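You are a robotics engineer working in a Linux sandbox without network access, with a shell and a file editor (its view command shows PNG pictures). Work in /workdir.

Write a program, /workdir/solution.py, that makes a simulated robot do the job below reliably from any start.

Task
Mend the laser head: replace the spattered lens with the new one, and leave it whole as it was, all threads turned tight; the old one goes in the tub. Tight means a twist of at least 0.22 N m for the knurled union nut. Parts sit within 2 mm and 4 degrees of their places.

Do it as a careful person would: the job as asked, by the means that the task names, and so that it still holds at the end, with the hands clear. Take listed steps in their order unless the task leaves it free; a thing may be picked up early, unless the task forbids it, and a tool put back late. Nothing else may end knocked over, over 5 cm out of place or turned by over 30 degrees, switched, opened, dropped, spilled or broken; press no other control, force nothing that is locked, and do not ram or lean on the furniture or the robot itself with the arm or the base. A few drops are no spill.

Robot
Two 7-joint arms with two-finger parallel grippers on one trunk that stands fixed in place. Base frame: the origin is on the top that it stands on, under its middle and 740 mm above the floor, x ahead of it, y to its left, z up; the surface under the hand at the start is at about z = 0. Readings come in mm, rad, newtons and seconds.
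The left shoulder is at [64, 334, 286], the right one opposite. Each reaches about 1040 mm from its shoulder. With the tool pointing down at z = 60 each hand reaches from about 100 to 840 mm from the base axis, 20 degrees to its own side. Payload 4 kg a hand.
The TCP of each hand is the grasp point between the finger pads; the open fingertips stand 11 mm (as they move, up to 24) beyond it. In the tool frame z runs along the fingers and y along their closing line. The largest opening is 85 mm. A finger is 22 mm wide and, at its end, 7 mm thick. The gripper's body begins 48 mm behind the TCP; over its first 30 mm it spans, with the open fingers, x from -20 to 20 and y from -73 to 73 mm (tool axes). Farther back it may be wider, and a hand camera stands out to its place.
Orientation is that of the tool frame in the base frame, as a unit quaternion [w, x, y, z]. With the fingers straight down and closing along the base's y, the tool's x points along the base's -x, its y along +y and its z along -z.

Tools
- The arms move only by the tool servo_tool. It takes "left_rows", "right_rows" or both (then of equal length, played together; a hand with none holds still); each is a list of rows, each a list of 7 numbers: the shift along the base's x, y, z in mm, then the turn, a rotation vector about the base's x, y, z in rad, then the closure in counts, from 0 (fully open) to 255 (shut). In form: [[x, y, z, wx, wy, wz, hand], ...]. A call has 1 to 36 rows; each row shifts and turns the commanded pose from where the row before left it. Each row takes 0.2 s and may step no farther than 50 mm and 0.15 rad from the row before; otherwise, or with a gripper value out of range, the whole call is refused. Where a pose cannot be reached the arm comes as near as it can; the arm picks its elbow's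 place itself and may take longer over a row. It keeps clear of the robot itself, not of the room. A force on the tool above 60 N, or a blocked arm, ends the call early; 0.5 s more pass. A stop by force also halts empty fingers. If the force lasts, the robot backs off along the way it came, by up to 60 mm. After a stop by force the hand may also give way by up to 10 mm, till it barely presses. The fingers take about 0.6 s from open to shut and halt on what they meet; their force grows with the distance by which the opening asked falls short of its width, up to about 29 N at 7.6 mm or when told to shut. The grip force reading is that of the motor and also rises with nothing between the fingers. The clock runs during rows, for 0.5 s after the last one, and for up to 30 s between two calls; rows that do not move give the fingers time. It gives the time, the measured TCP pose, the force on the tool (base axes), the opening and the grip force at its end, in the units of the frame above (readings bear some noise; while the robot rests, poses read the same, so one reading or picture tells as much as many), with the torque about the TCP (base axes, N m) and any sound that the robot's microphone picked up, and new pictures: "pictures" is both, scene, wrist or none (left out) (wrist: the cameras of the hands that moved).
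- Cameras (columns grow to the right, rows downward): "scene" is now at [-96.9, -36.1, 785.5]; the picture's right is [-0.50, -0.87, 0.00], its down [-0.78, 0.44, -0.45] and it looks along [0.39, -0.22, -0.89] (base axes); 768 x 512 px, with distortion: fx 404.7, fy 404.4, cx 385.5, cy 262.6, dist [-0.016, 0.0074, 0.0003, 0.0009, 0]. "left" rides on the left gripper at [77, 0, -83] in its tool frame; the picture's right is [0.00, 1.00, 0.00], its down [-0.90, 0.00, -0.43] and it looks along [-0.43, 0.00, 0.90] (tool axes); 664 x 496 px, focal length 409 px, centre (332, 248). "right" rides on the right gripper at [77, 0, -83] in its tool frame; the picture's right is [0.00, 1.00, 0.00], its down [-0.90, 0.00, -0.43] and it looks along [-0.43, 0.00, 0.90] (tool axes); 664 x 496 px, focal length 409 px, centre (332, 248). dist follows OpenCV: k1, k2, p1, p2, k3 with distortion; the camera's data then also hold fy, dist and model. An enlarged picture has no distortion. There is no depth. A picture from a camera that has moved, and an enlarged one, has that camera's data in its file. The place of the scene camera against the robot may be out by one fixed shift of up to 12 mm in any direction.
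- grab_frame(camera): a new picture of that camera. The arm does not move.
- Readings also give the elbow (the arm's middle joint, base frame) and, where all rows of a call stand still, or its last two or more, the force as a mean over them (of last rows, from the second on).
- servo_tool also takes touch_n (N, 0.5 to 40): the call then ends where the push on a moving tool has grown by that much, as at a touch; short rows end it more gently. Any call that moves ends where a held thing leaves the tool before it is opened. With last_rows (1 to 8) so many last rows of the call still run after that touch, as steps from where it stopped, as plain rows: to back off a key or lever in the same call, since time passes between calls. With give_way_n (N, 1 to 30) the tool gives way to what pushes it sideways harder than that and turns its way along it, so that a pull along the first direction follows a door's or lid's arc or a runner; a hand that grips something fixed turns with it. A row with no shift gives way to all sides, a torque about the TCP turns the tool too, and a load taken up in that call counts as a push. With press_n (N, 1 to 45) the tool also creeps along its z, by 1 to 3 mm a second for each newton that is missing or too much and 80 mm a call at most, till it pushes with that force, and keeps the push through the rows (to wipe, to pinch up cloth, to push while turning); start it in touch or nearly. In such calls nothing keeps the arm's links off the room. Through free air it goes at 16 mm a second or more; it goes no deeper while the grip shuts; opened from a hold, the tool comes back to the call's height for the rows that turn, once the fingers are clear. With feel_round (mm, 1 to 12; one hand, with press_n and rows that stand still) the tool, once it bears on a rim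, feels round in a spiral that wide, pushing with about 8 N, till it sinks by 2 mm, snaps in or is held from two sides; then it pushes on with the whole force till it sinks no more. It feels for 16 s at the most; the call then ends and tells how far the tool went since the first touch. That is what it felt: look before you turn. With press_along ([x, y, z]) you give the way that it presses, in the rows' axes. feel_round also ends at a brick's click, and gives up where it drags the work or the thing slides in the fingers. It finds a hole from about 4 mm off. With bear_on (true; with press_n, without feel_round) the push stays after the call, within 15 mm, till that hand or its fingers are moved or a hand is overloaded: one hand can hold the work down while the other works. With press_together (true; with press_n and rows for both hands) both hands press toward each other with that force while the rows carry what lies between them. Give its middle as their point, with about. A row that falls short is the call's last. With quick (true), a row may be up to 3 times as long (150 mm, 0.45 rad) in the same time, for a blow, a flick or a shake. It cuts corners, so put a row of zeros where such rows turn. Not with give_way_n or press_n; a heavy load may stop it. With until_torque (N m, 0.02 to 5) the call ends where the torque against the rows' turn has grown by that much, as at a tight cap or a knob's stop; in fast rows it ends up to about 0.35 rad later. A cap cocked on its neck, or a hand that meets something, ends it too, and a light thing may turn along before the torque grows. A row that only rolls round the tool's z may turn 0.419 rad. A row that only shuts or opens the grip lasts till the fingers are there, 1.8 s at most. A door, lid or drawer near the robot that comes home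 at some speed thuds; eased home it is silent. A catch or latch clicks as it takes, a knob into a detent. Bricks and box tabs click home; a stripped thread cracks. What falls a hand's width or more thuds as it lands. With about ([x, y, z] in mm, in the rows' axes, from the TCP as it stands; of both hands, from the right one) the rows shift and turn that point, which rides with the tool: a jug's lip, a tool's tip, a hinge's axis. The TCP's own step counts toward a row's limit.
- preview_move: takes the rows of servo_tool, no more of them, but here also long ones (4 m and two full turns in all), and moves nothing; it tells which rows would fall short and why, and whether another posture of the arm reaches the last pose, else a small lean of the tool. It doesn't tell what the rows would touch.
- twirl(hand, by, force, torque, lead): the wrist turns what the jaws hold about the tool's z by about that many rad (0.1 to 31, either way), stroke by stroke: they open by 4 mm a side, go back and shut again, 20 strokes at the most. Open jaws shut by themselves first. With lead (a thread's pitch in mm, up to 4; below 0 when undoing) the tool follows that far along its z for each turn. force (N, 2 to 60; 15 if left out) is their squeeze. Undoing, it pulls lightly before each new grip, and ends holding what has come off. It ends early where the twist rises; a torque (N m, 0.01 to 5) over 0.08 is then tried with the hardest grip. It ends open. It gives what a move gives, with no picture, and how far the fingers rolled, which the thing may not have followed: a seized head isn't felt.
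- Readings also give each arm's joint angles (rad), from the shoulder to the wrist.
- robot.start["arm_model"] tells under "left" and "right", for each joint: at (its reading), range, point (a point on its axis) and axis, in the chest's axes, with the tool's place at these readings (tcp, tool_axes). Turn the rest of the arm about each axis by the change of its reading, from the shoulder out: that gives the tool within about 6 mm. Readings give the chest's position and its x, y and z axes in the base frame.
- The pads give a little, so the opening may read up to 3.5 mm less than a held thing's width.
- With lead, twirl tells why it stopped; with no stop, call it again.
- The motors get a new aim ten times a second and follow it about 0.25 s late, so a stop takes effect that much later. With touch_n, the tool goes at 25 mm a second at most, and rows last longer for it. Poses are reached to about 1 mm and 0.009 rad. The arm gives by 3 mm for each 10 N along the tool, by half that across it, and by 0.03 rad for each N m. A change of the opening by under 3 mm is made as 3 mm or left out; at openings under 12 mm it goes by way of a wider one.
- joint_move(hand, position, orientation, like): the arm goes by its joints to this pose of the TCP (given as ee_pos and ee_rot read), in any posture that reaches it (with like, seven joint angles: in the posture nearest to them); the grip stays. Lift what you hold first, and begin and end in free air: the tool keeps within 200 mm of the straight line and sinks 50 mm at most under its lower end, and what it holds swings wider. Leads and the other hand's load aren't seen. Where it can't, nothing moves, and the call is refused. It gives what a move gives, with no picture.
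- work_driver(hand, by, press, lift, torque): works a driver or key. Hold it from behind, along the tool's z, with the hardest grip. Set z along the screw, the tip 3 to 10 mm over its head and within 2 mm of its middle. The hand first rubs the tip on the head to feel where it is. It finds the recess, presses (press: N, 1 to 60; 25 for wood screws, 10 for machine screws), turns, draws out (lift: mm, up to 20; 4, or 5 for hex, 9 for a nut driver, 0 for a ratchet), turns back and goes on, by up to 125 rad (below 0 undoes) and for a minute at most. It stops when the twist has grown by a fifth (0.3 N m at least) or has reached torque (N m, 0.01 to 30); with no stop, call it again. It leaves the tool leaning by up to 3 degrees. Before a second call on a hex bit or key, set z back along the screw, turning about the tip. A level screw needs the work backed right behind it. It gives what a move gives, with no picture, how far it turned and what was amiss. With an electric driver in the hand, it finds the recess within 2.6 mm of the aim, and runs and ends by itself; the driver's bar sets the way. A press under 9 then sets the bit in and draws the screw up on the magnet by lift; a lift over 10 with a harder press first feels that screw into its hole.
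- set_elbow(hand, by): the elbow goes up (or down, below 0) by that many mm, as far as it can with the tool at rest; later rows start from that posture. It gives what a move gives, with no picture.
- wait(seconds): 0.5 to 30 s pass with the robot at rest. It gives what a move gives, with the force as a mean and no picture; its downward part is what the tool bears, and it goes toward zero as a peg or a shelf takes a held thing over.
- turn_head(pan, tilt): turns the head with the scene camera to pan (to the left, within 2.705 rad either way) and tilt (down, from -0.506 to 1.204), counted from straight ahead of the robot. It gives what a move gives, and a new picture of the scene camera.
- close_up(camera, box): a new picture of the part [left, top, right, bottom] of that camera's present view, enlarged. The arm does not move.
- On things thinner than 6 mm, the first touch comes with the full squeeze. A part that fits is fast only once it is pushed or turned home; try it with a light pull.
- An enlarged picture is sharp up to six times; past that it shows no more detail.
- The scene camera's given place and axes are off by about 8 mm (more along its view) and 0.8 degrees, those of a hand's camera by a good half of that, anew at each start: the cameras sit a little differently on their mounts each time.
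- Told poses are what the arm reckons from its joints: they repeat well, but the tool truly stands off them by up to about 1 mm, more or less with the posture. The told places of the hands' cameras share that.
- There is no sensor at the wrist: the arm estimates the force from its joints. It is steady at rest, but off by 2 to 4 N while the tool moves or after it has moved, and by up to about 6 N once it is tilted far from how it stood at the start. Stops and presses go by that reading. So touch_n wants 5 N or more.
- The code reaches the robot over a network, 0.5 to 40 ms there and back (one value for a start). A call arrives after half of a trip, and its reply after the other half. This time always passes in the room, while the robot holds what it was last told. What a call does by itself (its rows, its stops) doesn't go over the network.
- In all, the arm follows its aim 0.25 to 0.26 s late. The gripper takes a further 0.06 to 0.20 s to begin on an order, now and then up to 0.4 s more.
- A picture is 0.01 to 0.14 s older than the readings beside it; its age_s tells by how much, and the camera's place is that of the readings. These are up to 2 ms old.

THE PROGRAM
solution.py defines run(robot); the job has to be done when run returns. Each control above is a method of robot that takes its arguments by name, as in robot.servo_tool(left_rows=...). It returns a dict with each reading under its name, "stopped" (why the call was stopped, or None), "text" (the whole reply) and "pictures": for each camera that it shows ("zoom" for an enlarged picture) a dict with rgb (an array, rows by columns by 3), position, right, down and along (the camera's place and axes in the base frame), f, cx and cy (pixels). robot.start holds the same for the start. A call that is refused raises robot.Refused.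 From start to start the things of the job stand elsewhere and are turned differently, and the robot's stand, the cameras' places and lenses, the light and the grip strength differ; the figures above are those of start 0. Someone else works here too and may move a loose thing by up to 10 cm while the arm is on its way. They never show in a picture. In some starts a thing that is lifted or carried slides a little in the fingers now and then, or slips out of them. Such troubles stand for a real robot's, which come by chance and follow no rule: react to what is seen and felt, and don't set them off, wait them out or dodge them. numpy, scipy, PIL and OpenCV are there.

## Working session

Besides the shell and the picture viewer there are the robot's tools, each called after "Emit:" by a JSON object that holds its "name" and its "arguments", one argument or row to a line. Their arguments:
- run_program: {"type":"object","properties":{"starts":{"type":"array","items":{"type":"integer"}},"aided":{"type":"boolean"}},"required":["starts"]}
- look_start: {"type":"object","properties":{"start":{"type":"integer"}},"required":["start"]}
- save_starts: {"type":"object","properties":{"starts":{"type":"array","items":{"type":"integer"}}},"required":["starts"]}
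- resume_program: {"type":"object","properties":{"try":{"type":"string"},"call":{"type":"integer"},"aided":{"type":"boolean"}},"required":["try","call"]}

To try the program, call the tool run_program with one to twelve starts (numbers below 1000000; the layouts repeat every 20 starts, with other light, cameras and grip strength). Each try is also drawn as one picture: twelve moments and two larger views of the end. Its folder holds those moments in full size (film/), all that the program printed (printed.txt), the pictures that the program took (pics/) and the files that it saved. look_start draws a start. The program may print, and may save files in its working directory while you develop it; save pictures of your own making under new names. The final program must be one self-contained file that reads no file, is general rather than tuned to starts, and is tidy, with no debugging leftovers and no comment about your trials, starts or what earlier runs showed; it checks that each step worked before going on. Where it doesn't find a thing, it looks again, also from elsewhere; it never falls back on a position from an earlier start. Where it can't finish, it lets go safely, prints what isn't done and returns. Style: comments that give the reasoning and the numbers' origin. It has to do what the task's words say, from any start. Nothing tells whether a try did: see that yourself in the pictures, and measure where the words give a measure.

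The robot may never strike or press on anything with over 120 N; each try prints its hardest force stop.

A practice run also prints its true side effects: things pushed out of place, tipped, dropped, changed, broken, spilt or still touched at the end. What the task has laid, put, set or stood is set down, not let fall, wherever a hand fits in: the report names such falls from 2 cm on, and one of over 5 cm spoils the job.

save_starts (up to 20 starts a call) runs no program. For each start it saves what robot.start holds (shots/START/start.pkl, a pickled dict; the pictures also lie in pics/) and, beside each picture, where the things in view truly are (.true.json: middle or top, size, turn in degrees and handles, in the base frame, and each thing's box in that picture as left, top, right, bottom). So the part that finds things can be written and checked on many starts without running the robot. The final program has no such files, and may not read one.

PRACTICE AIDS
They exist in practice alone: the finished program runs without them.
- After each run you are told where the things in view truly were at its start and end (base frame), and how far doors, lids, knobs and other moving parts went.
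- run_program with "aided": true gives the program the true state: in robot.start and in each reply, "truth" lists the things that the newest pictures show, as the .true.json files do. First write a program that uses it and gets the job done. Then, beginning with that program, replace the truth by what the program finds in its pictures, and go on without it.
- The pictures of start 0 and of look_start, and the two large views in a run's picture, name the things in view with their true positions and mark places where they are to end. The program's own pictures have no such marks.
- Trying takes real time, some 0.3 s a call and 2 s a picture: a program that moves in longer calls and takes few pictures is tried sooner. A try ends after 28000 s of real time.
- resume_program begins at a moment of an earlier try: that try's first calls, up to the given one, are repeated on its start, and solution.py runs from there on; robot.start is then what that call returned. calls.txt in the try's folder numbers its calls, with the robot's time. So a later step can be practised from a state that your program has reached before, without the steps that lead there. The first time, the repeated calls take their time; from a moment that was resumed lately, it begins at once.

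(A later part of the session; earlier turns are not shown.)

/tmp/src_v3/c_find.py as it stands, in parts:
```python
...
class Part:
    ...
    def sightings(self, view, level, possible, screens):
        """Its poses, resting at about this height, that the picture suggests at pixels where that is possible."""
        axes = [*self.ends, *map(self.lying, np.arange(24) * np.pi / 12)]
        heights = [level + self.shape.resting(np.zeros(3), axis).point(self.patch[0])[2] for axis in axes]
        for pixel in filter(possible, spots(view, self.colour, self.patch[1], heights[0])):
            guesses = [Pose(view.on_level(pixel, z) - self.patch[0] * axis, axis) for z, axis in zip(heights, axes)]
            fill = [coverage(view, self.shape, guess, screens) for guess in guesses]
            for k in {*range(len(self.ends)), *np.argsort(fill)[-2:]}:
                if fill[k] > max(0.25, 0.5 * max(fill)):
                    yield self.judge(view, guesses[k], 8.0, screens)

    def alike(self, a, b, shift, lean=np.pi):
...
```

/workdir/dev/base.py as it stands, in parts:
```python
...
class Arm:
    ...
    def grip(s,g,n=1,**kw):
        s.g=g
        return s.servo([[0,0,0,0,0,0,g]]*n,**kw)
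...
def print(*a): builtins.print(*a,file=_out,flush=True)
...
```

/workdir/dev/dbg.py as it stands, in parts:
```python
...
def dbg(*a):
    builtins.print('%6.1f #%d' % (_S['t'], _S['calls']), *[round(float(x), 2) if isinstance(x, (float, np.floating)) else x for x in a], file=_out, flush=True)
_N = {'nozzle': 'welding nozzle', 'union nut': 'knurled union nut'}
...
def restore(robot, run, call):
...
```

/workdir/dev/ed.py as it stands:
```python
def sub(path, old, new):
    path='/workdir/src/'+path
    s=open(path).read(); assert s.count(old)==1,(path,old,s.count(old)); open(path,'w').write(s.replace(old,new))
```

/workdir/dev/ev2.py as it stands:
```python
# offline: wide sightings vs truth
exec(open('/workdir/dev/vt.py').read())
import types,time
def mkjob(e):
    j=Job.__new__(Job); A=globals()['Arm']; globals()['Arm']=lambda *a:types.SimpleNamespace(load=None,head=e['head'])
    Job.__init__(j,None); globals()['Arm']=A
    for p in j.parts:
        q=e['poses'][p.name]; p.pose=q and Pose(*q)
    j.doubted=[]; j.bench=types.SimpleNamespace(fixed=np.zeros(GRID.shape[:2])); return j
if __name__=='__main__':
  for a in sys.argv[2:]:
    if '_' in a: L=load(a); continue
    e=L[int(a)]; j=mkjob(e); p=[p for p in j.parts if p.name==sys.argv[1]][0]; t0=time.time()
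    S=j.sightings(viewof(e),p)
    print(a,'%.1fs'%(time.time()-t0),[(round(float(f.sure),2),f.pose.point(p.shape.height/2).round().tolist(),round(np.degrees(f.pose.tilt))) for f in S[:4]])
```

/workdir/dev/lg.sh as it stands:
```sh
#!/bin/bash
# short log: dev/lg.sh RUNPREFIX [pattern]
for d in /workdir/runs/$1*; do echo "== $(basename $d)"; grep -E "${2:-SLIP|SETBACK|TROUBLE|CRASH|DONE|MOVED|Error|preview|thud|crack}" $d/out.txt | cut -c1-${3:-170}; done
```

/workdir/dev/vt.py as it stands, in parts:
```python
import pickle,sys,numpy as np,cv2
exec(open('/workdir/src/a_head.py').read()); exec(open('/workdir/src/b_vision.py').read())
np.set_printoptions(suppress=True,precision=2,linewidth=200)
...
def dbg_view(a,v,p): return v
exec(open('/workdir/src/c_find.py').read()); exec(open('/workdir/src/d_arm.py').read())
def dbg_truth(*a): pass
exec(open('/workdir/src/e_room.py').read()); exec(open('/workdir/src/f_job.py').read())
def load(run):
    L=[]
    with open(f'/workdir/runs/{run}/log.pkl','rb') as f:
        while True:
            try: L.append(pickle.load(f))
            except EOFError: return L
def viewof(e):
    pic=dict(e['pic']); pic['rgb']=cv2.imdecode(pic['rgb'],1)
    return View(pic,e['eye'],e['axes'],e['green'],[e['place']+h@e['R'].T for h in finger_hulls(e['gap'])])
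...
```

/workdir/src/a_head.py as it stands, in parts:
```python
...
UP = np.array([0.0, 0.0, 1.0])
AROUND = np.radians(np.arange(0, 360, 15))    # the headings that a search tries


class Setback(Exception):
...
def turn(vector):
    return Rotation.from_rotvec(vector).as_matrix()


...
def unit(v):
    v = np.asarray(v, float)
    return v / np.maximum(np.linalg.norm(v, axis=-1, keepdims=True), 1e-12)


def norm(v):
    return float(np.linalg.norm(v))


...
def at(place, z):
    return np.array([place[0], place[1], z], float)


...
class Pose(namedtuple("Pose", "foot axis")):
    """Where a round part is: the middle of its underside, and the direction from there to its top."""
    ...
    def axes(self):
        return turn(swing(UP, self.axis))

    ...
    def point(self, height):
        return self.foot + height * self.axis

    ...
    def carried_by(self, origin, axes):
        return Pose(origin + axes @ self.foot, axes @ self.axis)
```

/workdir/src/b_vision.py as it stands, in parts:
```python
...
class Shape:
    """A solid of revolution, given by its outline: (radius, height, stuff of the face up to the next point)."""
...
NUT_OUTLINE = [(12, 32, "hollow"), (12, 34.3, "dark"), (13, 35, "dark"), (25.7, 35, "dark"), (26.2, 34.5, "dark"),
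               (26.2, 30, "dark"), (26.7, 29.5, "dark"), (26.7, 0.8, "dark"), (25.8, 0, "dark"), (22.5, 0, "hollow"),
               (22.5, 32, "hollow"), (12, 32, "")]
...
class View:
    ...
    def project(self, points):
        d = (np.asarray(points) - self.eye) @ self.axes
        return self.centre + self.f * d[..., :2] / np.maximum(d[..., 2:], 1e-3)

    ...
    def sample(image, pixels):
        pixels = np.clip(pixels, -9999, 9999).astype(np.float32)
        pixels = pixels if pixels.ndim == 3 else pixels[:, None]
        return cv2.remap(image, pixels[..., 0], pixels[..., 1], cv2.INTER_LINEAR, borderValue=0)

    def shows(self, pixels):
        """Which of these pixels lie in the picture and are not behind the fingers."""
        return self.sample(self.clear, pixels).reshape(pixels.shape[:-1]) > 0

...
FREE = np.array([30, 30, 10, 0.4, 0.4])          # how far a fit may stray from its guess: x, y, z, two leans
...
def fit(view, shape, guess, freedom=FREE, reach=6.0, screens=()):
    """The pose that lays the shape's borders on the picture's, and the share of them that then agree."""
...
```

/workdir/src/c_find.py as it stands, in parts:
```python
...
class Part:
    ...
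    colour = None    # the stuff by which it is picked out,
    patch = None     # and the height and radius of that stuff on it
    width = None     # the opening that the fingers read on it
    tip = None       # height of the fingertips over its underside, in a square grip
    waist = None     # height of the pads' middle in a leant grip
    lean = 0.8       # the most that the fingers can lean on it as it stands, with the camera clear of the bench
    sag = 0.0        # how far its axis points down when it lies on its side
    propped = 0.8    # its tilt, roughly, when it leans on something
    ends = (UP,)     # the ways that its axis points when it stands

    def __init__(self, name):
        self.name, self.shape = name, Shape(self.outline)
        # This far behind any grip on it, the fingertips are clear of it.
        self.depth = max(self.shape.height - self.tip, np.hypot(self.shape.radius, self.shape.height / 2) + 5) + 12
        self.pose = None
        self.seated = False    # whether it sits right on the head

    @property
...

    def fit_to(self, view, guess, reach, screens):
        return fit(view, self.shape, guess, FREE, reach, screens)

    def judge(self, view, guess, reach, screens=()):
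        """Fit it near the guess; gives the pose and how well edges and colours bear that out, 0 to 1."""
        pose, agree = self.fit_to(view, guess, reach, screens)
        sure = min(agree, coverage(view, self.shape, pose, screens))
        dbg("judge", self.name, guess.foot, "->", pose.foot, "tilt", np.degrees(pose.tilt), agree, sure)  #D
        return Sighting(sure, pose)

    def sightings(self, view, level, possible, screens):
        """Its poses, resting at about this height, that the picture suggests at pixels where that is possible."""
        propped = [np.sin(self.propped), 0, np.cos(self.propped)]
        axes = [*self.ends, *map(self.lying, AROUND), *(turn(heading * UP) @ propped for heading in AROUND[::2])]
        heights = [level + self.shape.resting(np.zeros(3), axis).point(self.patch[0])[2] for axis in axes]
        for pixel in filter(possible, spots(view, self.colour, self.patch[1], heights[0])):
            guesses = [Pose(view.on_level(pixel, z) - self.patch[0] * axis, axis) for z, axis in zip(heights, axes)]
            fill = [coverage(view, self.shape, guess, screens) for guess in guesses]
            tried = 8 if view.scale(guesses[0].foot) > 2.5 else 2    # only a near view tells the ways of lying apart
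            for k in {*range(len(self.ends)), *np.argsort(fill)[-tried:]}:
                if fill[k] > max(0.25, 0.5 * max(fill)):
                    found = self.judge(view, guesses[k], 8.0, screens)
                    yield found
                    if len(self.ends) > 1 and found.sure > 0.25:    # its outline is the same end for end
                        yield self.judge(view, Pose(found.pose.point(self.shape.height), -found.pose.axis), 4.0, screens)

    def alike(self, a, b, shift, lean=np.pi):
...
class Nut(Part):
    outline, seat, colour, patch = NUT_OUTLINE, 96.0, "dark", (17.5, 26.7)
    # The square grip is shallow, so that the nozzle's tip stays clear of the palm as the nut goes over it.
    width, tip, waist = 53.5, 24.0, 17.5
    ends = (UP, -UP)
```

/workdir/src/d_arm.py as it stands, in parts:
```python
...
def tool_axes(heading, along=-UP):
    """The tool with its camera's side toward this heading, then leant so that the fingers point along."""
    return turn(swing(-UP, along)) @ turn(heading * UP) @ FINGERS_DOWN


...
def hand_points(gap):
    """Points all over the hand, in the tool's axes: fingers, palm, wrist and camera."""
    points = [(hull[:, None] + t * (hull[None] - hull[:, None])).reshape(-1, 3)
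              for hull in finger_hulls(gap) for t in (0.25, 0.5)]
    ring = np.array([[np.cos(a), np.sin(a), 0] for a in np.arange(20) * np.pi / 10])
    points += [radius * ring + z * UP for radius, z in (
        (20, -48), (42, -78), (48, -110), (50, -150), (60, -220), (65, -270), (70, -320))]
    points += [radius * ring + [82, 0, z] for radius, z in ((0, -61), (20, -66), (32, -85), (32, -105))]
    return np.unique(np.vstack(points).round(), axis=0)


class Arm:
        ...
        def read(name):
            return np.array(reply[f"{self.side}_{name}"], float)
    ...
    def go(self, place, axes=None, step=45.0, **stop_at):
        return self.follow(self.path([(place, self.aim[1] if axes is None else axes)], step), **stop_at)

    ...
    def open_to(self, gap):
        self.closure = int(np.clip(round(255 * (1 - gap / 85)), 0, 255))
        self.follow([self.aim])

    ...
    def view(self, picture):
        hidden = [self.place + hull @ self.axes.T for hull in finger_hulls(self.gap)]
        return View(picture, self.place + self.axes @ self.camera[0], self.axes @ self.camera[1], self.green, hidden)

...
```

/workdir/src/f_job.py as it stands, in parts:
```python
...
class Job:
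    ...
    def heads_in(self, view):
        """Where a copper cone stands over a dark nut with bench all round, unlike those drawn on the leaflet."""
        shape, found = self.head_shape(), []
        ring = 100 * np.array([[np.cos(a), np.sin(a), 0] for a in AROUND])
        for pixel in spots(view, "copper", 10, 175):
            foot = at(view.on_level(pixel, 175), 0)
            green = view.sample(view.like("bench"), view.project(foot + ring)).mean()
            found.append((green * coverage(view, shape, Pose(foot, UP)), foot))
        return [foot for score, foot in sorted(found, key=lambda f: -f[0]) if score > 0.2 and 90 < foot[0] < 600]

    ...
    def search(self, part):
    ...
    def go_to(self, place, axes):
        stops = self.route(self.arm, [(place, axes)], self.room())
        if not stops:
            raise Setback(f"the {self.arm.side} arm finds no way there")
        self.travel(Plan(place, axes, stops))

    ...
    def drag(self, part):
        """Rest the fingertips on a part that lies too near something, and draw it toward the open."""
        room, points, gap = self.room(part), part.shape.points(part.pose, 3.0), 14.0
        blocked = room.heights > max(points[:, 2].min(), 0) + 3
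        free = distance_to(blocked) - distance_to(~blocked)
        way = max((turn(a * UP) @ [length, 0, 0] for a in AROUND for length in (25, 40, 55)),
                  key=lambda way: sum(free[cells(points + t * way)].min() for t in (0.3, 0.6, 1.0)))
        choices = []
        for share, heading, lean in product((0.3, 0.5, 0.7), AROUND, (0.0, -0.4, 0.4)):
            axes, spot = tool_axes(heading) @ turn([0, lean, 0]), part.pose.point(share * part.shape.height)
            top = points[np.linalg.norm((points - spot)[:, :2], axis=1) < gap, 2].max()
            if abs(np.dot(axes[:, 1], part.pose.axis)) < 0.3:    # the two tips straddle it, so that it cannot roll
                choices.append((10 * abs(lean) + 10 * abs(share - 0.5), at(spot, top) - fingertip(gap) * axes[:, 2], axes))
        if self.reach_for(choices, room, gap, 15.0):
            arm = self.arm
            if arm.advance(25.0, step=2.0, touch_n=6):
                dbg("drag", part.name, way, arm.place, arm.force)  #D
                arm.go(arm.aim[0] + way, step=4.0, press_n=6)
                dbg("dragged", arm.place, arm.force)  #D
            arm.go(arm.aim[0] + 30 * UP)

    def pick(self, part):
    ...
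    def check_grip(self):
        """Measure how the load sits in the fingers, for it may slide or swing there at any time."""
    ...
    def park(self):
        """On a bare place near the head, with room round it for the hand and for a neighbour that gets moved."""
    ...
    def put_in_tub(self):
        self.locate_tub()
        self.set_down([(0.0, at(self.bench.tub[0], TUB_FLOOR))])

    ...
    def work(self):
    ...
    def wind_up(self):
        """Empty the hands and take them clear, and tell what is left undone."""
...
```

```bash
cd /workdir; cat > dev/e13.py <<'E'
exec(open('/workdir/dev/ev2.py').read().split("if __name__")[0])
import glob
sh=Shape(NUT_OUTLINE); R={}
def ratio(view,pose):
    ray=unit(view.eye-pose.point(17.5)); c=np.dot(pose.axis,ray); ring=np.c_[np.cos(AROUND),np.sin(AROUND),0*AROUND]@pose.axes.T
    px=[view.project(pose.point(35*(c>0))+r*ring) for r in (18.5,24.3)]; ok=view.shows(px[0])&view.shows(px[1])
    a,b=(view.sample(view.rgb,p)[:,0].sum(1) for p in px)
    return c,np.median((a/b)[ok]) if ok.any() else 1
for d in sorted(glob.glob('runs/021*')+glob.glob('runs/023_start[06]')+glob.glob('runs/025*')):
    run=d.split('/')[1]
    for i,e in enumerate(load(run)):
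        t=[t for t in e['truth'] if t['name']=='knurled union nut']; q=e['poses']['union nut']
        if e['load']=='union nut': q=Pose(*e['grip']).carried_by(e['place'],e['R'])
        elif e['load']: continue
        if e['tag'] not in('close_view','check_grip','search') or not t or not q: continue
        t=t[0]; c=np.array(t['centre'],float); v=viewof(e); g=Pose(*q)
        if norm(v.project(c)-[332,248])>150 or norm(g.point(17.5)-c)>9 or abs(np.degrees(g.tilt)-t['tilt'])>12: continue
        key=(e['tag'],round(t['tilt']/45)*45,c[2]>90)
        if len(R.get(key,[]))>=14: continue
        p,a=fit(v,sh,Pose(c-17.5*g.axis,g.axis),FREE,4.0)
        R.setdefault(key,[]).append('%.1f:%.2f'%ratio(v,p))
for k,x in R.items(): print(k,*x)
L=load('025_start3'); g=Pose(np.zeros(3),UP)
S=mkjob(L[88]); f=S.sightings(viewof(L[88]),S.nut)[0].pose
for i in (86,87,88,89,90): v=viewof(L[i]); print(ratio(v,fit(v,sh,f,FREE,4.0)[0]))
E
time python3 dev/e13.py
```

```text
('check_grip', 0, np.True_) 0.8:1.01 0.8:1.08 0.8:0.98 0.8:0.99 0.8:1.01 0.8:1.07 0.8:1.02 0.8:1.01 0.8:1.02 0.8:1.09 0.8:0.98 0.8:0.98 0.8:1.00 0.8:1.13
('check_grip', 0, np.False_) 0.8:0.99 0.8:1.01 0.8:1.01 0.8:1.01 0.8:1.02 0.8:1.05 0.8:1.04 0.8:0.98 0.9:0.97 0.8:1.03 0.8:0.99 0.8:0.98 1.0:1.00 0.8:0.99
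('close_view', 0, np.False_) 0.9:1.00 0.9:1.00 0.9:1.01 0.9:1.00 0.9:1.00 0.9:0.99 0.9:1.01 0.9:1.01 0.9:1.00 0.9:0.97 0.9:0.98 0.9:1.01 0.9:1.00 0.9:1.01
('close_view', 0, np.True_) 0.9:0.96 0.9:0.98 0.5:0.97 0.9:0.96 0.9:0.95 0.5:0.97 0.9:0.97 0.9:0.95 0.4:0.96 0.9:0.94 0.9:0.97 0.5:0.96 0.9:0.95 0.9:0.97
('search', 0, np.False_) 1.0:1.01 0.9:1.02 0.8:0.97 0.7:0.96 0.8:0.98
('close_view', 180, np.False_) -0.9:0.28 -1.0:0.31 -1.0:0.20 -1.0:0.51 -1.0:0.40 -1.0:0.36 -1.0:0.29 -1.0:0.18 -1.0:0.51 -1.0:0.37 -1.0:0.34 -1.0:0.35 -1.0:0.36 -1.0:0.17
('search', 180, np.False_) -1.0:0.19 -1.0:0.22 -1.0:0.17 -1.0:0.18 -1.0:0.19 -1.0:0.25 -1.0:0.21
('check_grip', 180, np.False_) -1.0:0.36 -1.0:0.36 -1.0:0.35 -0.1:0.88
('check_grip', 90, np.False_) -1.0:1.31 0.1:0.91 0.1:0.94 0.1:1.05 0.1:0.94 0.1:0.98 0.1:1.05 0.1:0.96 0.2:0.95 0.1:0.97 0.1:0.93 0.1:1.01 0.1:0.99 0.1:0.92
('close_view', 90, np.False_) -1.0:1.40 0.3:1.00 0.3:1.00 0.3:1.00 -0.0:1.08 0.4:1.00 0.3:1.01 0.3:1.00 0.3:1.00 0.3:1.00 0.3:1.00 0.3:1.00 0.3:0.99 0.3:1.01
(np.float64(-0.6961343928991744), np.float32(0.3633985))
(np.float64(-0.33269425085103316), np.float32(0.5694049))
(np.float64(-0.5453237423107083), np.float32(0.39931315))
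(np.float64(-0.8966469302068371), np.float32(0.52951807))
(np.float64(-0.6793376060138324), np.float32(0.30056816))
real	0m23.576s
user	0m23.218s
sys	0m0.352s
```

```bash
cd /workdir; python3 - <<'E'
exec(open('/workdir/dev/ed.py').read())
sub('c_find.py', "axes = [*self.ends, *map(self.lying, AROUND),", "axes = [UP, *map(self.lying, AROUND),")
sub('c_find.py', "for k in {*range(len(self.ends)), *np.argsort(fill)[-tried:]}:", "for k in {0, *np.argsort(fill)[-tried:]}:")
sub('c_find.py', """                    found = self.judge(view, guesses[k], 8.0, screens)
                    yield found
                    if len(self.ends) > 1 and found.sure > 0.25:    # its outline is the same end for end
                        yield self.judge(view, Pose(found.pose.point(self.shape.height), -found.pose.axis), 4.0, screens)
""", """                    yield self.judge(view, guesses[k], 8.0, screens)
""")
sub('c_find.py', "    ends = (UP,)     # the ways that its axis points when it stands\n", "")
sub('c_find.py', "    ends = (UP, -UP)\n", '''
    def fit_to(self, view, guess, reach, screens):
        """Its outline is the same end for end, but only its top is evenly lit from the rim inward."""
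        pose, agree = super().fit_to(view, guess, reach, screens)
        facing = np.dot(pose.axis, unit(view.eye - pose.point(self.waist)))
        end = pose.point(self.shape.height * (facing > 0))
        inner, rim = (view.project(end + radius * RING @ pose.axes.T) for radius in (18.5, 24.3))
        seen = view.shows(inner) & view.shows(rim)
        if agree > 0.2 and abs(facing) > 0.3 and seen.sum() > 5:
            inner, rim = (view.sample(view.rgb, pixels[seen]).sum(axis=-1) + 1 for pixels in (inner, rim))
            even = abs(np.median(inner / rim) - 1) < 0.25    # the top gives 0.9 to 1.1, the mouth mostly under 0.6
            if even != (facing > 0):
                flipped, better = super().fit_to(view, Pose(pose.point(self.shape.height), -pose.axis), 4.0, screens)
                if better > agree or not even:
                    return flipped, better
        return pose, agree
''')
sub('a_head.py', """# the headings that a search tries
""", """# the headings that a search tries
RING = np.c_[np.cos(AROUND), np.sin(AROUND), 0 * AROUND]
""")
sub('f_job.py', """        ring = 100 * np.array([[np.cos(a), np.sin(a), 0] for a in AROUND])
""", "")
sub('f_job.py', "view.project(foot + ring)", "view.project(foot + 100 * RING)")
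sub('f_job.py', "way = max((turn(a * UP) @ [length, 0, 0] for a in AROUND for length in (25, 40, 55)),", "way = max(np.vstack([length * RING for length in (25, 40, 55)]),")
sub('d_arm.py', """    ring = np.array([[np.cos(a), np.sin(a), 0] for a in np.arange(20) * np.pi / 10])
""", "")
s=open('/workdir/src/d_arm.py').read().replace("radius * ring","radius * RING"); open('/workdir/src/d_arm.py','w').write(s)
E
python3 dev/ev2.py "union nut" 025_start3 86 87 88 89 90 023_start0 63 64
cat > dev/x8.py <<'E'
SCEN = None
def _run(robot):
    run_, call, todo = SCEN
    job = restore(robot, run_, call); P = {p.name: p for p in job.parts}
    def until(step):
        job.step = step
        try: job.work()
        except Trouble as why: dbg('TROUBLE', why); return False
        return True
    def in_hand(part):
        def step():
            if job.arm.load is part: return True
            if job.arm.load: job.park()
            elif job.doubted: job.search(job.doubted[0])
            else: job.pick(part)
        return step
    def parked(part):
        def step():
            if job.arm.load is job.old: job.put_in_tub()
            elif job.arm.load: job.park()
            elif job.doubted: job.search(job.doubted[0])
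            elif part.pose.tilt > 0.1 and part is not job.old or part in job.stack: job.pick(part)
            else: return True
        return step
    for name, rel, head, lean in todo:
        part = P[name]; t0 = _S['t']
        if not until(in_hand(part)): break
        arm = job.arm; spot = at(arm.head, 0) + rel; job.check_grip()
        try:
            axes = tool_axes(head) @ turn([0, lean, 0]); place = spot - axes @ arm.grip.foot
            job.go_to(at(place, 200), axes); arm.go(place, step=10.0, touch_n=6); part.pose = arm.grip.carried_by(arm.place, arm.axes); arm.load = None
            arm.open_to(part.width + 7); job.robot.wait(seconds=1); arm.go(at(place, 200))
        except Setback as why: dbg('hook', why)
        t = [t for t in job.robot.grab_frame(camera=arm.side)['truth'] if t['name'] == _N.get(name, name)]
        dbg('ROUND dropped', name, 'at', spot - arm.head, '->', *([np.array(t[0]['centre']) - arm.head, t[0]['tilt']] if t else []))
        job.doubted.append(part); t0 = _S['t']
        if not until(in_hand(part)) or not until(parked(part)): break
        dbg('ROUND ok', name, _S['t'] - t0)
    job.wind_up()
E
dev/hook.sh x8 "('024_start3',176,[('spattered lens',[-23,-185+28,31],0.0,0.0),('new lens',[-69,45,3],3.14,0.0),('nozzle',[-64,-30,24],-1.57,1.1)])"
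```

```text
86 8.0s [(0.77, [378.0, 139.0, 31.0], 132), (0.43, [379.0, 135.0, 42.0], 12), (0.4, [383.0, 134.0, 47.0], 28), (0.41, [419.0, 318.0, 32.0], 89)]
87 4.8s [(0.31, [388.0, 144.0, 37.0], 45), (0.28, [385.0, 143.0, 27.0], 45), (0.27, [386.0, 143.0, 28.0], 42), (0.26, [388.0, 139.0, 27.0], 47)]
88 3.0s [(0.69, [379.0, 139.0, 31.0], 132), (0.41, [383.0, 139.0, 31.0], 38), (0.39, [382.0, 141.0, 29.0], 47), (0.39, [381.0, 140.0, 33.0], 47)]
89 2.5s [(0.42, [378.0, 141.0, 27.0], 44), (0.42, [377.0, 141.0, 31.0], 52), (0.36, [378.0, 139.0, 26.0], 48), (0.35, [378.0, 139.0, 32.0], 41)]
90 3.0s [(0.67, [379.0, 139.0, 31.0], 132), (0.44, [380.0, 141.0, 29.0], 46), (0.39, [379.0, 137.0, 33.0], 44), (0.37, [380.0, 140.0, 26.0], 47)]
63 4.7s [(0.61, [117.0, -243.0, 27.0], 179), (0.36, [117.0, -244.0, 25.0], 86), (0.31, [117.0, -244.0, 22.0], 85), (0.15, [12.0, -338.0, 16.0], 16)]
64 2.6s [(0.41, [114.0, -245.0, 30.0], 54), (0.34, [119.0, -249.0, 29.0], 50), (0.33, [113.0, -248.0, 30.0], 46), (0.31, [116.0, -250.0, 26.0], 47)]
```

Emit:
{"name": "resume_program", "arguments": {
  "try": "024_start3",
  "call": 176,
  "aided": true
}}

```text
start 3: the program crashed; ended at 2044 s after 975 calls; force stops 0; side effects: cover glass old is still touched; picture: runs/027_start3/film.png
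truly, at the start (base frame, mm): new lens middle [198.0, 261.0, 14.0], turned -21.0 degrees; welding nozzle middle [275.0, 100.0, 150.0], turned -90.0 degrees; knurled union nut middle [275.0, 100.0, 114.0], turned -90.0 degrees; used tub top [275.0, -85.0, 4.0], turned -90.0 degrees; laser head leaflet middle [486.0, 160.0, 133.0], turned -86.0 degrees; optics pad middle [232.0, 258.0, 3.0], turned -55.0 degrees; tub middle [275.0, -85.0, 16.0], turned -90.0 degrees
truly, at the end (base frame, mm): new lens middle [198.0, 261.0, 14.0], turned -21.0 degrees; welding nozzle middle [144.0, -19.0, 42.0], turned -135.0 degrees; knurled union nut middle [135.0, 94.0, 18.0], turned -69.0 degrees; spattered lens middle [259.0, -94.0, 112.0], turned -173.0 degrees; used tub top [282.0, -94.0, 4.0], turned -90.0 degrees; tub middle [282.0, -94.0, 16.0], turned -90.0 degrees; laser head leaflet middle [486.0, 160.0, 133.0], turned -86.0 degrees; optics pad middle [232.0, 258.0, 3.0], turned -55.0 degrees
d lens.
Once more, as no grip had room at the spattered lens.
Once more, as no grip had room at the spattered lens.
Once more, as no grip had room at the spattered lens.
Once more, as no grip had room at the spattered lens.
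Once more, as no grip had room at the spattered lens.
Once more, as no grip had room at the spattered lens.
Once more, as no grip had room at the spattered lens.
Once more, as no grip had room at the spattered lens.
Once more, as no grip had room at the spattered lens.
Traceback (most recent call last):
  File "solution.py", line 1728, in run
    try: _run(robot)
         ~~~~^^^^^^^
  File "solution.py", line 1793, in _run
    if not until(in_hand(part)) or not until(parked(part)): break
                                       ~~~~~^^^^^^^^^^^^^^
  File "solution.py", line 1763, in until
    try: job.work()
         ~~~~~~~~^^
  File "solution.py", line 1622, in work
    if self.step():
       ~~~~~~~~~^^
  File "solution.py", line 1775, in step
    if job.arm.load is job.old: job.put_in_tub()
                                ~~~~~~~~~~~~~~^^
  File "solution.py", line 1410, in put_in_tub
    self.set_down([(0.0, at(self.bench.tub[0], TUB_FLOOR))])
    ~~~~~~~~~~~~~^^^^^^^^^^^^^^^^^^^^^^^^^^^^^^^^^^^^^^^^^^^
  File "solution.py", line 1385, in set_down
    self.travel(best)
    ~~~~~~~~~~~^^^^^^
  File "solution.py", line 1170, in travel
    self.look_about()
    ~~~~~~~~~~~~~~~^^
  File "solution.py", line 1048, in look_about
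    best = best_sighting(self.sightings(view, part))
                         ~~~~~~~~~~~~~~^^^^^^^^^^^^
  File "solution.py", line 1024, in sightings
    for each in part.sightings(view, level, possible, self.screens(part))
                ~~~~~~~~~~~~~~^^^^^^^^^^^^^^^^^^^^^^^^^^^^^^^^^^^^^^^^^^^
  File "solution.py", line 460, in sightings
    for pixel in filter(possible, spots(view, self.colour, self.patch[1], heights[0])):
                                  ~~~~~^^^^^^^^^^^^^^^^^^^^^^^^^^^^^^^^^^^^^^^^^^^^^^
  File "solution.py", line 384, in spots
    patch = cv2.resize(view.like(stuff) * view.clear, None, fx=shrink, fy=shrink, interpolation=cv2.INTER_AREA)
cv2.error: OpenCV(4.12.0) /io/opencv/modules/imgproc/src/resize.cpp:4214: error: (-215:Assertion failed) !dsize.empty() in function 'resize'
```

```bash
cd /workdir; dev/lg.sh 027 'ROUND|SLIP|SETBACK|TROUBLE|CRASH|MOVED|INSPECT|drag|set down|hook' 150
```

```text
== 027_start3
 338.6 #20 ROUND dropped spattered lens at [ -23. -157.   31.] -> [ -23.29 -157.36   12.  ] 0
 371.4 #41 INSPECT spattered lens c [252.13 -56.88  11.65] tilt 0.85 sure 0.6 ERR [ 0.1  0.1 -0.3] true tilt 0
 371.4 #41 SETBACK no grip had room at the spattered lens
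 412.3 #63 INSPECT spattered lens c [251.99 -56.56  11.18] tilt 0.6 sure 0.6 ERR [-0.   0.4 -0.8] true tilt 0
 412.3 #63 SETBACK no grip had room at the spattered lens
 454.0 #86 INSPECT spattered lens c [251.97 -56.54  11.77] tilt 0.94 sure 0.63 ERR [-0.   0.5 -0.2] true tilt 0
 454.0 #86 SETBACK no grip had room at the spattered lens
 495.9 #108 INSPECT spattered lens c [251.9  -56.86  11.98] tilt 0.82 sure 0.64 ERR [-0.1  0.1 -0. ] true tilt 0
 512.1 #114 drag spattered lens [ 38.89 -38.89   0.  ] [262.5 -60.2  45.5] [1.1 0.9 1.4]
 515.5 #115 SETBACK the left arm did not get where it should
 531.5 #129 INSPECT spattered lens c [256.41 -61.28  11.7 ] tilt 0.75 sure 0.67 ERR [ 0.4  0.7 -0.3] true tilt 0
 544.8 #135 drag spattered lens [ 28.28 -28.28   0.  ] [256.8 -61.2  43.3] [0.9 0.6 1.7]
 547.5 #136 MOVED spattered lens [256. -62.  11.] [271. -72.  23.] 68 hand [256.8 -61.2  43.3]
 547.5 #136 dragged [284.5 -89.5  38.2] [-0.5  0.7  0.6]
 548.2 #137 MOVED spattered lens [271. -72.  23.] [256. -63.  12.] 0 hand [284.5 -89.5  38.2]
 548.2 #137 SETBACK no grip had room at the spattered lens
 582.3 #159 INSPECT spattered lens c [256.58 -62.26  11.99] tilt 0.75 sure 0.64 ERR [ 0.6  0.7 -0. ] true tilt 0
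 597.5 #165 drag spattered lens [ 28.28 -28.28   0.  ] [256.7 -62.5  43.2] [ 1.5 -0.7  1.5]
 600.2 #166 MOVED spattered lens [256. -63.  11.] [272. -73.  23.] 71 hand [256.7 -62.5  43.2]
 600.2 #166 dragged [285.1 -90.7  38.1] [0.4 1.  0. ]
 601.0 #167 MOVED spattered lens [272. -73.  23.] [256. -63.  12.] 0 hand [285.1 -90.7  38.1]
 601.0 #167 SETBACK no grip had room at the spattered lens
 635.4 #189 INSPECT spattered lens c [256.22 -62.84  12.36] tilt 0.82 sure 0.61 ERR [0.2 0.2 0.4] true tilt 0
 652.5 #195 drag spattered lens [ 28.28 -28.28   0.  ] [256.6 -63.4  43.1] [ 2.1 -1.3  1.6]
 655.2 #196 MOVED spattered lens [256. -63.  11.] [268. -71.  23.] 59 hand [256.6 -63.4  43.1]
 655.2 #196 dragged [285.1 -92.1  38.7] [1.3 1.  0.8]
 656.0 #197 MOVED spattered lens [268. -71.  23.] [256. -63.  12.] 0 hand [285.1 -92.1  38.7]
 656.0 #197 SETBACK no grip had room at the spattered lens
 690.1 #219 INSPECT spattered lens c [256.32 -62.43  11.98] tilt 0.86 sure 0.6 ERR [ 0.3  0.6 -0. ] true tilt 0
 707.5 #225 drag spattered lens [ 28.28 -28.28   0.  ] [255.7 -62.   43.1] [ 1.4 -0.1  0.9]
 710.2 #226 MOVED spattered lens [256. -63.  11.] [267. -69.  22.] 49 hand [255.7 -62.   43.1]
 710.2 #226 dragged [284.7 -90.4  40.2] [1.1 0.3 0.5]
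 710.9 #227 MOVED spattered lens [267. -69.  22.] [257. -63.  12.] 0 hand [284.7 -90.4  40.2]
 710.9 #227 SETBACK no grip had room at the spattered lens
 744.8 #249 INSPECT spattered lens c [257.32 -62.61  11.4 ] tilt 0.83 sure 0.61 ERR [ 0.3  0.4 -0.6] true tilt 0
 761.3 #255 drag spattered lens [ 17.68 -17.68   0.  ] [257.6 -62.9  43.3] [0.3 1.6 1.7]
 763.2 #256 MOVED spattered lens [257. -63.  11.] [260. -66.  17.] 20 hand [257.6 -62.9  43.3]
 763.2 #256 dragged [275.4 -81.   44.8] [-0.6  2.4  8.9]
 763.9 #257 SETBACK no grip had room at the spattered lens
 799.8 #280 INSPECT spattered lens c [257.45 -63.04  11.7 ] tilt 0.81 sure 0.61 ERR [ 0.5 -0.  -0.3] true tilt 0
 817.0 #287 drag spattered lens [ 17.68 -17.68   0.  ] [257.7 -63.2  43.1] [ 0.7 -0.3  1.3]
 818.9 #288 MOVED spattered lens [257. -63.  11.] [263. -68.  20.] 34 hand [257.7 -63.2  43.1]
 818.9 #288 dragged [275.8 -81.   42.7] [2.4 1.3 4.1]
 819.6 #289 MOVED spattered lens [263. -68.  20.] [257. -64.  12.] 0 hand [275.8 -81.   42.7]
 819.6 #289 SETBACK no grip had room at the spattered lens
 855.1 #312 INSPECT spattered lens c [257.21 -63.47  11.87] tilt 0.58 sure 0.62 ERR [ 0.2  0.5 -0.1] true tilt 0
 872.0 #319 drag spattered lens [ 28.28 -28.28   0.  ] [257.3 -63.7  43.3] [ 1.4 -0.8  1.2]
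 874.7 #320 MOVED spattered lens [257. -64.  11.] [273. -74.  23.] 72 hand [257.3 -63.7  43.3]
 874.7 #320 dragged [285.1 -92.1  37.5] [1.2 0.8 0.2]
 875.5 #321 MOVED spattered lens [273. -74.  23.] [258. -63.  12.] 0 hand [285.1 -92.1  37.5]
 875.5 #321 SETBACK no grip had room at the spattered lens
 909.8 #344 INSPECT spattered lens c [258.54 -62.75  11.83] tilt 0.72 sure 0.64 ERR [ 0.5  0.3 -0.2] true tilt 0
 928.0 #351 drag spattered lens [ 17.68 -17.68   0.  ] [258.7 -62.9  43.2] [2.3 0.3 2.4]
 929.9 #352 dragged [276.  -81.4  43.7] [-0.2  1.2  6.3]
 930.6 #353 SETBACK no grip had room at the spattered lens
 966.3 #376 INSPECT spattered lens c [258.5  -63.03  11.94] tilt 0.52 sure 0.62 ERR [ 0.5 -0.  -0.1] true tilt 0
 983.5 #383 drag spattered lens [ 17.68 -17.68   0.  ] [258.7 -63.4  43.3] [2.  0.9 1.6]
 985.4 #384 MOVED spattered lens [258. -63.  11.] [264. -67.  19.] 29 hand [258.7 -63.4  43.3]
 985.4 #384 dragged [277.7 -80.4  43.1] [2.1 1.8 4.1]
 986.1 #385 MOVED spattered lens [264. -67.  19.] [258. -64.  12.] 0 hand [277.7 -80.4  43.1]
 986.1 #385 SETBACK no grip had room at the spattered lens
1022.3 #408 INSPECT spattered lens c [258.57 -63.79  11.98] tilt 0.64 sure 0.63 ERR [ 0.6  0.2 -0. ] true tilt 0
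1039.4 #415 drag spattered lens [ 17.68 -17.68   0.  ] [259.  -64.1  43.3] [2.1 0.7 1.5]
1041.3 #416 MOVED spattered lens [258. -64.  11.] [265. -68.  20.] 34 hand [259.  -64.1  43.3]
1041.3 #416 dragged [277.7 -81.8  42.2] [3.  0.7 4.7]
1042.0 #417 MOVED spattered lens [265. -68.  20.] [258. -65.  12.] 0 hand [277.7 -81.8  42.2]
1042.0 #417 SETBACK no grip had room at the spattered lens
1078.3 #440 INSPECT spattered lens c [258.35 -64.51  12.06] tilt 0.88 sure 0.51 ERR [0.4 0.5 0.1] true tilt 0
1098.2 #447 drag spattered lens [ 17.68 -17.68   0.  ] [258.5 -64.2  43.3] [1.  0.6 0.8]
1100.2 #448 MOVED spattered lens [258. -65.  11.] [261. -68.  17.] 20 hand [258.5 -64.2  43.3]
1100.2 #448 dragged [276.  -83.3  44.2] [0.  0.9 8.7]
1100.9 #449 SETBACK no grip had room at the spattered lens
1137.6 #472 INSPECT spattered lens c [259.61 -65.35  11.86] tilt 0.53 sure 0.59 ERR [ 0.6  0.6 -0.1] true tilt 0
1155.9 #479 drag spattered lens [ 17.68 -17.68   0.  ] [258.9 -65.8  43.2] [0.5 0.6 1.2]
1157.8 #480 dragged [278.  -84.2  44.5] [-1.   1.   8.3]
1158.6 #481 SETBACK no grip had room at the spattered lens
1194.5 #504 INSPECT spattered lens c [259.7  -65.37  12.05] tilt 0.71 sure 0.63 ERR [0.7 0.6 0.1] true tilt 0
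1213.0 #511 drag spattered lens [ 17.68 -17.68   0.  ] [259.8 -65.1  43.1] [2.  0.  1.2]
1215.0 #512 MOVED spattered lens [259. -66.  11.] [262. -69.  18.] 24 hand [259.8 -65.1  43.1]
1215.0 #512 dragged [278.5 -84.8  45. ] [-0.1  1.7  9.7]
1215.7 #513 MOVED spattered lens [262. -69.  18.] [259. -66.  12.] 0 hand [278.5 -84.8  45. ]
1215.7 #513 SETBACK no grip had room at the spattered lens
1252.0 #536 INSPECT spattered lens c [259.9  -65.66  12.66] tilt 1.04 sure 0.61 ERR [0.9 0.3 0.7] true tilt 0
1270.4 #543 drag spattered lens [ 17.68 -17.68   0.  ] [260.2 -66.2  43.1] [1.3 1.3 1.6]
1272.3 #544 MOVED spattered lens [259. -66.  11.] [263. -70.  18.] 26 hand [260.2 -66.2  43.1]
1272.3 #544 dragged [279.2 -85.1  45.2] [-0.1  1.5  8.1]
1273.0 #545 MOVED spattered lens [263. -70.  18.] [259. -66.  12.] 0 hand [279.2 -85.1  45.2]
1273.0 #545 SETBACK no grip had room at the spattered lens
1308.8 #568 INSPECT spattered lens c [259.57 -65.62  11.62] tilt 0.74 sure 0.55 ERR [ 0.6  0.4 -0.4] true tilt 0
1327.3 #575 drag spattered lens [ 17.68 -17.68   0.  ] [259.6 -66.   43.4] [2.  0.9 1.5]
1329.2 #576 dragged [277.1 -84.   43.7] [-1.   1.8  5.9]
1329.9 #577 SETBACK no grip had room at the spattered lens
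1366.3 #600 INSPECT spattered lens c [259.79 -65.91  12.24] tilt 0.44 sure 0.52 ERR [0.8 0.1 0.2] true tilt 0
1384.2 #607 drag spattered lens [ 17.68 -17.68   0.  ] [259.4 -66.1  43.3] [ 2.1  0.4 -0.2]
1386.2 #608 dragged [278.1 -83.9  43. ] [0.2 1.6 4.2]
1386.9 #609 SETBACK no grip had room at the spattered lens
1422.5 #632 INSPECT spattered lens c [259.69 -66.23  11.95] tilt 0.63 sure 0.48 ERR [ 0.7 -0.2 -0. ] true tilt 0
1464.8 #652 INSPECT spattered lens c [259.62 -66.17  11.68] tilt 0.68 sure 0.57 ERR [ 0.6 -0.2 -0.3] true tilt 0
1481.4 #658 drag spattered lens [ 17.68 -17.68   0.  ] [259.8 -66.2  43. ] [ 1.9  0.4 -0.6]
1483.3 #659 MOVED spattered lens [259. -66.  11.] [262. -69.  17.] 20 hand [259.8 -66.2  43. ]
1483.3 #659 dragged [278.5 -85.4  44.6] [0.1 1.4 7.7]
1484.0 #660 SETBACK no grip had room at the spattered lens
1518.2 #682 INSPECT spattered lens c [259.82 -66.28  11.9 ] tilt 0.69 sure 0.61 ERR [ 0.8  0.7 -0.1] true tilt 0
1533.2 #688 drag spattered lens [ 17.68 -17.68   0.  ] [259.5 -66.1  43.1] [1.6 1.1 0.6]
1535.2 #689 dragged [278.1 -84.5  43.6] [-0.7  1.8  7. ]
1535.9 #690 SETBACK no grip had room at the spattered lens
1570.2 #712 INSPECT spattered lens c [260.   -66.54  12.17] tilt 0.68 sure 0.64 ERR [1.  0.5 0.2] true tilt 0
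1586.7 #718 drag spattered lens [ 17.68 -17.68   0.  ] [259.8 -66.9  43.2] [1.  0.9 0.3]
1588.6 #719 dragged [278.2 -85.2  43.3] [-0.2  1.   5.6]
1589.3 #720 SETBACK no grip had room at the spattered lens
1625.6 #743 INSPECT spattered lens c [260.27 -66.94  11.62] tilt 0.63 sure 0.58 ERR [ 0.3  0.1 -0.4] true tilt 0
1644.4 #750 drag spattered lens [ 17.68 -17.68   0.  ] [260.2 -66.7  43.1] [1.4 0.2 1.3]
1646.3 #751 dragged [278.9 -85.5  44.9] [0.  0.9 7.4]
1647.1 #752 SETBACK no grip had room at the spattered lens
1683.5 #775 INSPECT spattered lens c [260.24 -67.02  11.79] tilt 0.69 sure 0.65 ERR [ 0.2 -0.  -0.2] true tilt 0
1702.3 #782 drag spattered lens [ 17.68 -17.68   0.  ] [260.2 -67.5  43.3] [0.8 0.1 0.9]
1704.2 #783 dragged [278.  -85.   44.4] [-1.8  1.3  9.3]
1705.0 #784 SETBACK no grip had room at the spattered lens
1741.6 #807 INSPECT spattered lens c [260.22 -67.34  12.11] tilt 0.64 sure 0.56 ERR [0.2 0.7 0.1] true tilt 0
1759.9 #814 drag spattered lens [ 17.68 -17.68   0.  ] [260.  -67.   43.2] [0.5 0.  0.8]
1761.8 #815 dragged [277.9 -86.   43.2] [-1.9  0.4  6.8]
1762.5 #816 SETBACK no grip had room at the spattered lens
1798.4 #839 INSPECT spattered lens c [260.88 -67.48  11.41] tilt 0.45 sure 0.55 ERR [ 0.9  0.5 -0.6] true tilt 0
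1817.0 #846 drag spattered lens [ 17.68 -17.68   0.  ] [260.7 -68.2  43.3] [1.  0.3 1.6]
1818.9 #847 dragged [278.7 -86.4  44.1] [ 0.1 -1.   5.7]
1819.6 #848 SETBACK no grip had room at the spattered lens
1856.2 #871 INSPECT spattered lens c [261.7  -69.39  11.78] tilt 0.48 sure 0.52 ERR [ 0.7 -0.4 -0.2] true tilt 0
1873.1 #878 drag spattered lens [ 17.68 -17.68   0.  ] [261.1 -69.1  43. ] [ 1.  -0.2 -0.4]
1875.0 #879 MOVED spattered lens [261. -69.  11.] [271. -75.  19.] 29 hand [261.1 -69.1  43. ]
1875.0 #879 dragged [281.4 -87.4  43.4] [0.8 1.3 4.5]
1875.7 #880 MOVED spattered lens [271. -75.  19.] [265. -73.  12.] 0 hand [281.4 -87.4  43.4]
1875.7 #880 SETBACK no grip had room at the spattered lens
1911.2 #903 INSPECT spattered lens c [265.65 -72.62  11.87] tilt 0.49 sure 0.44 ERR [ 0.6  0.4 -0.1] true tilt 0
1957.3 #925 INSPECT spattered lens c [265.99 -72.6   12.1 ] tilt 0.47 sure 0.62 ERR [1.  0.4 0.1] true tilt 0
1974.3 #932 drag spattered lens [ 12.5  -21.65   0.  ] [265.9 -73.6  43.3] [ 1.  -0.3  1.4]
1976.2 #933 MOVED spattered lens [265. -73.  11.] [269. -79.  20.] 34 hand [265.9 -73.6  43.3]
1976.2 #933 dragged [279.5 -95.7  44.7] [0.1 0.2 7.5]
1977.0 #934 MOVED spattered lens [269. -79.  20.] [266. -73.  12.] 0 hand [279.5 -95.7  44.7]
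1977.0 #934 SETBACK no grip had room at the spattered lens
2012.8 #957 INSPECT spattered lens c [266.34 -72.35  12.47] tilt 1.07 sure 0.52 ERR [0.3 0.6 0.5] true tilt 0
2043.9 #975 CRASH Traceback (most recent call last):
```

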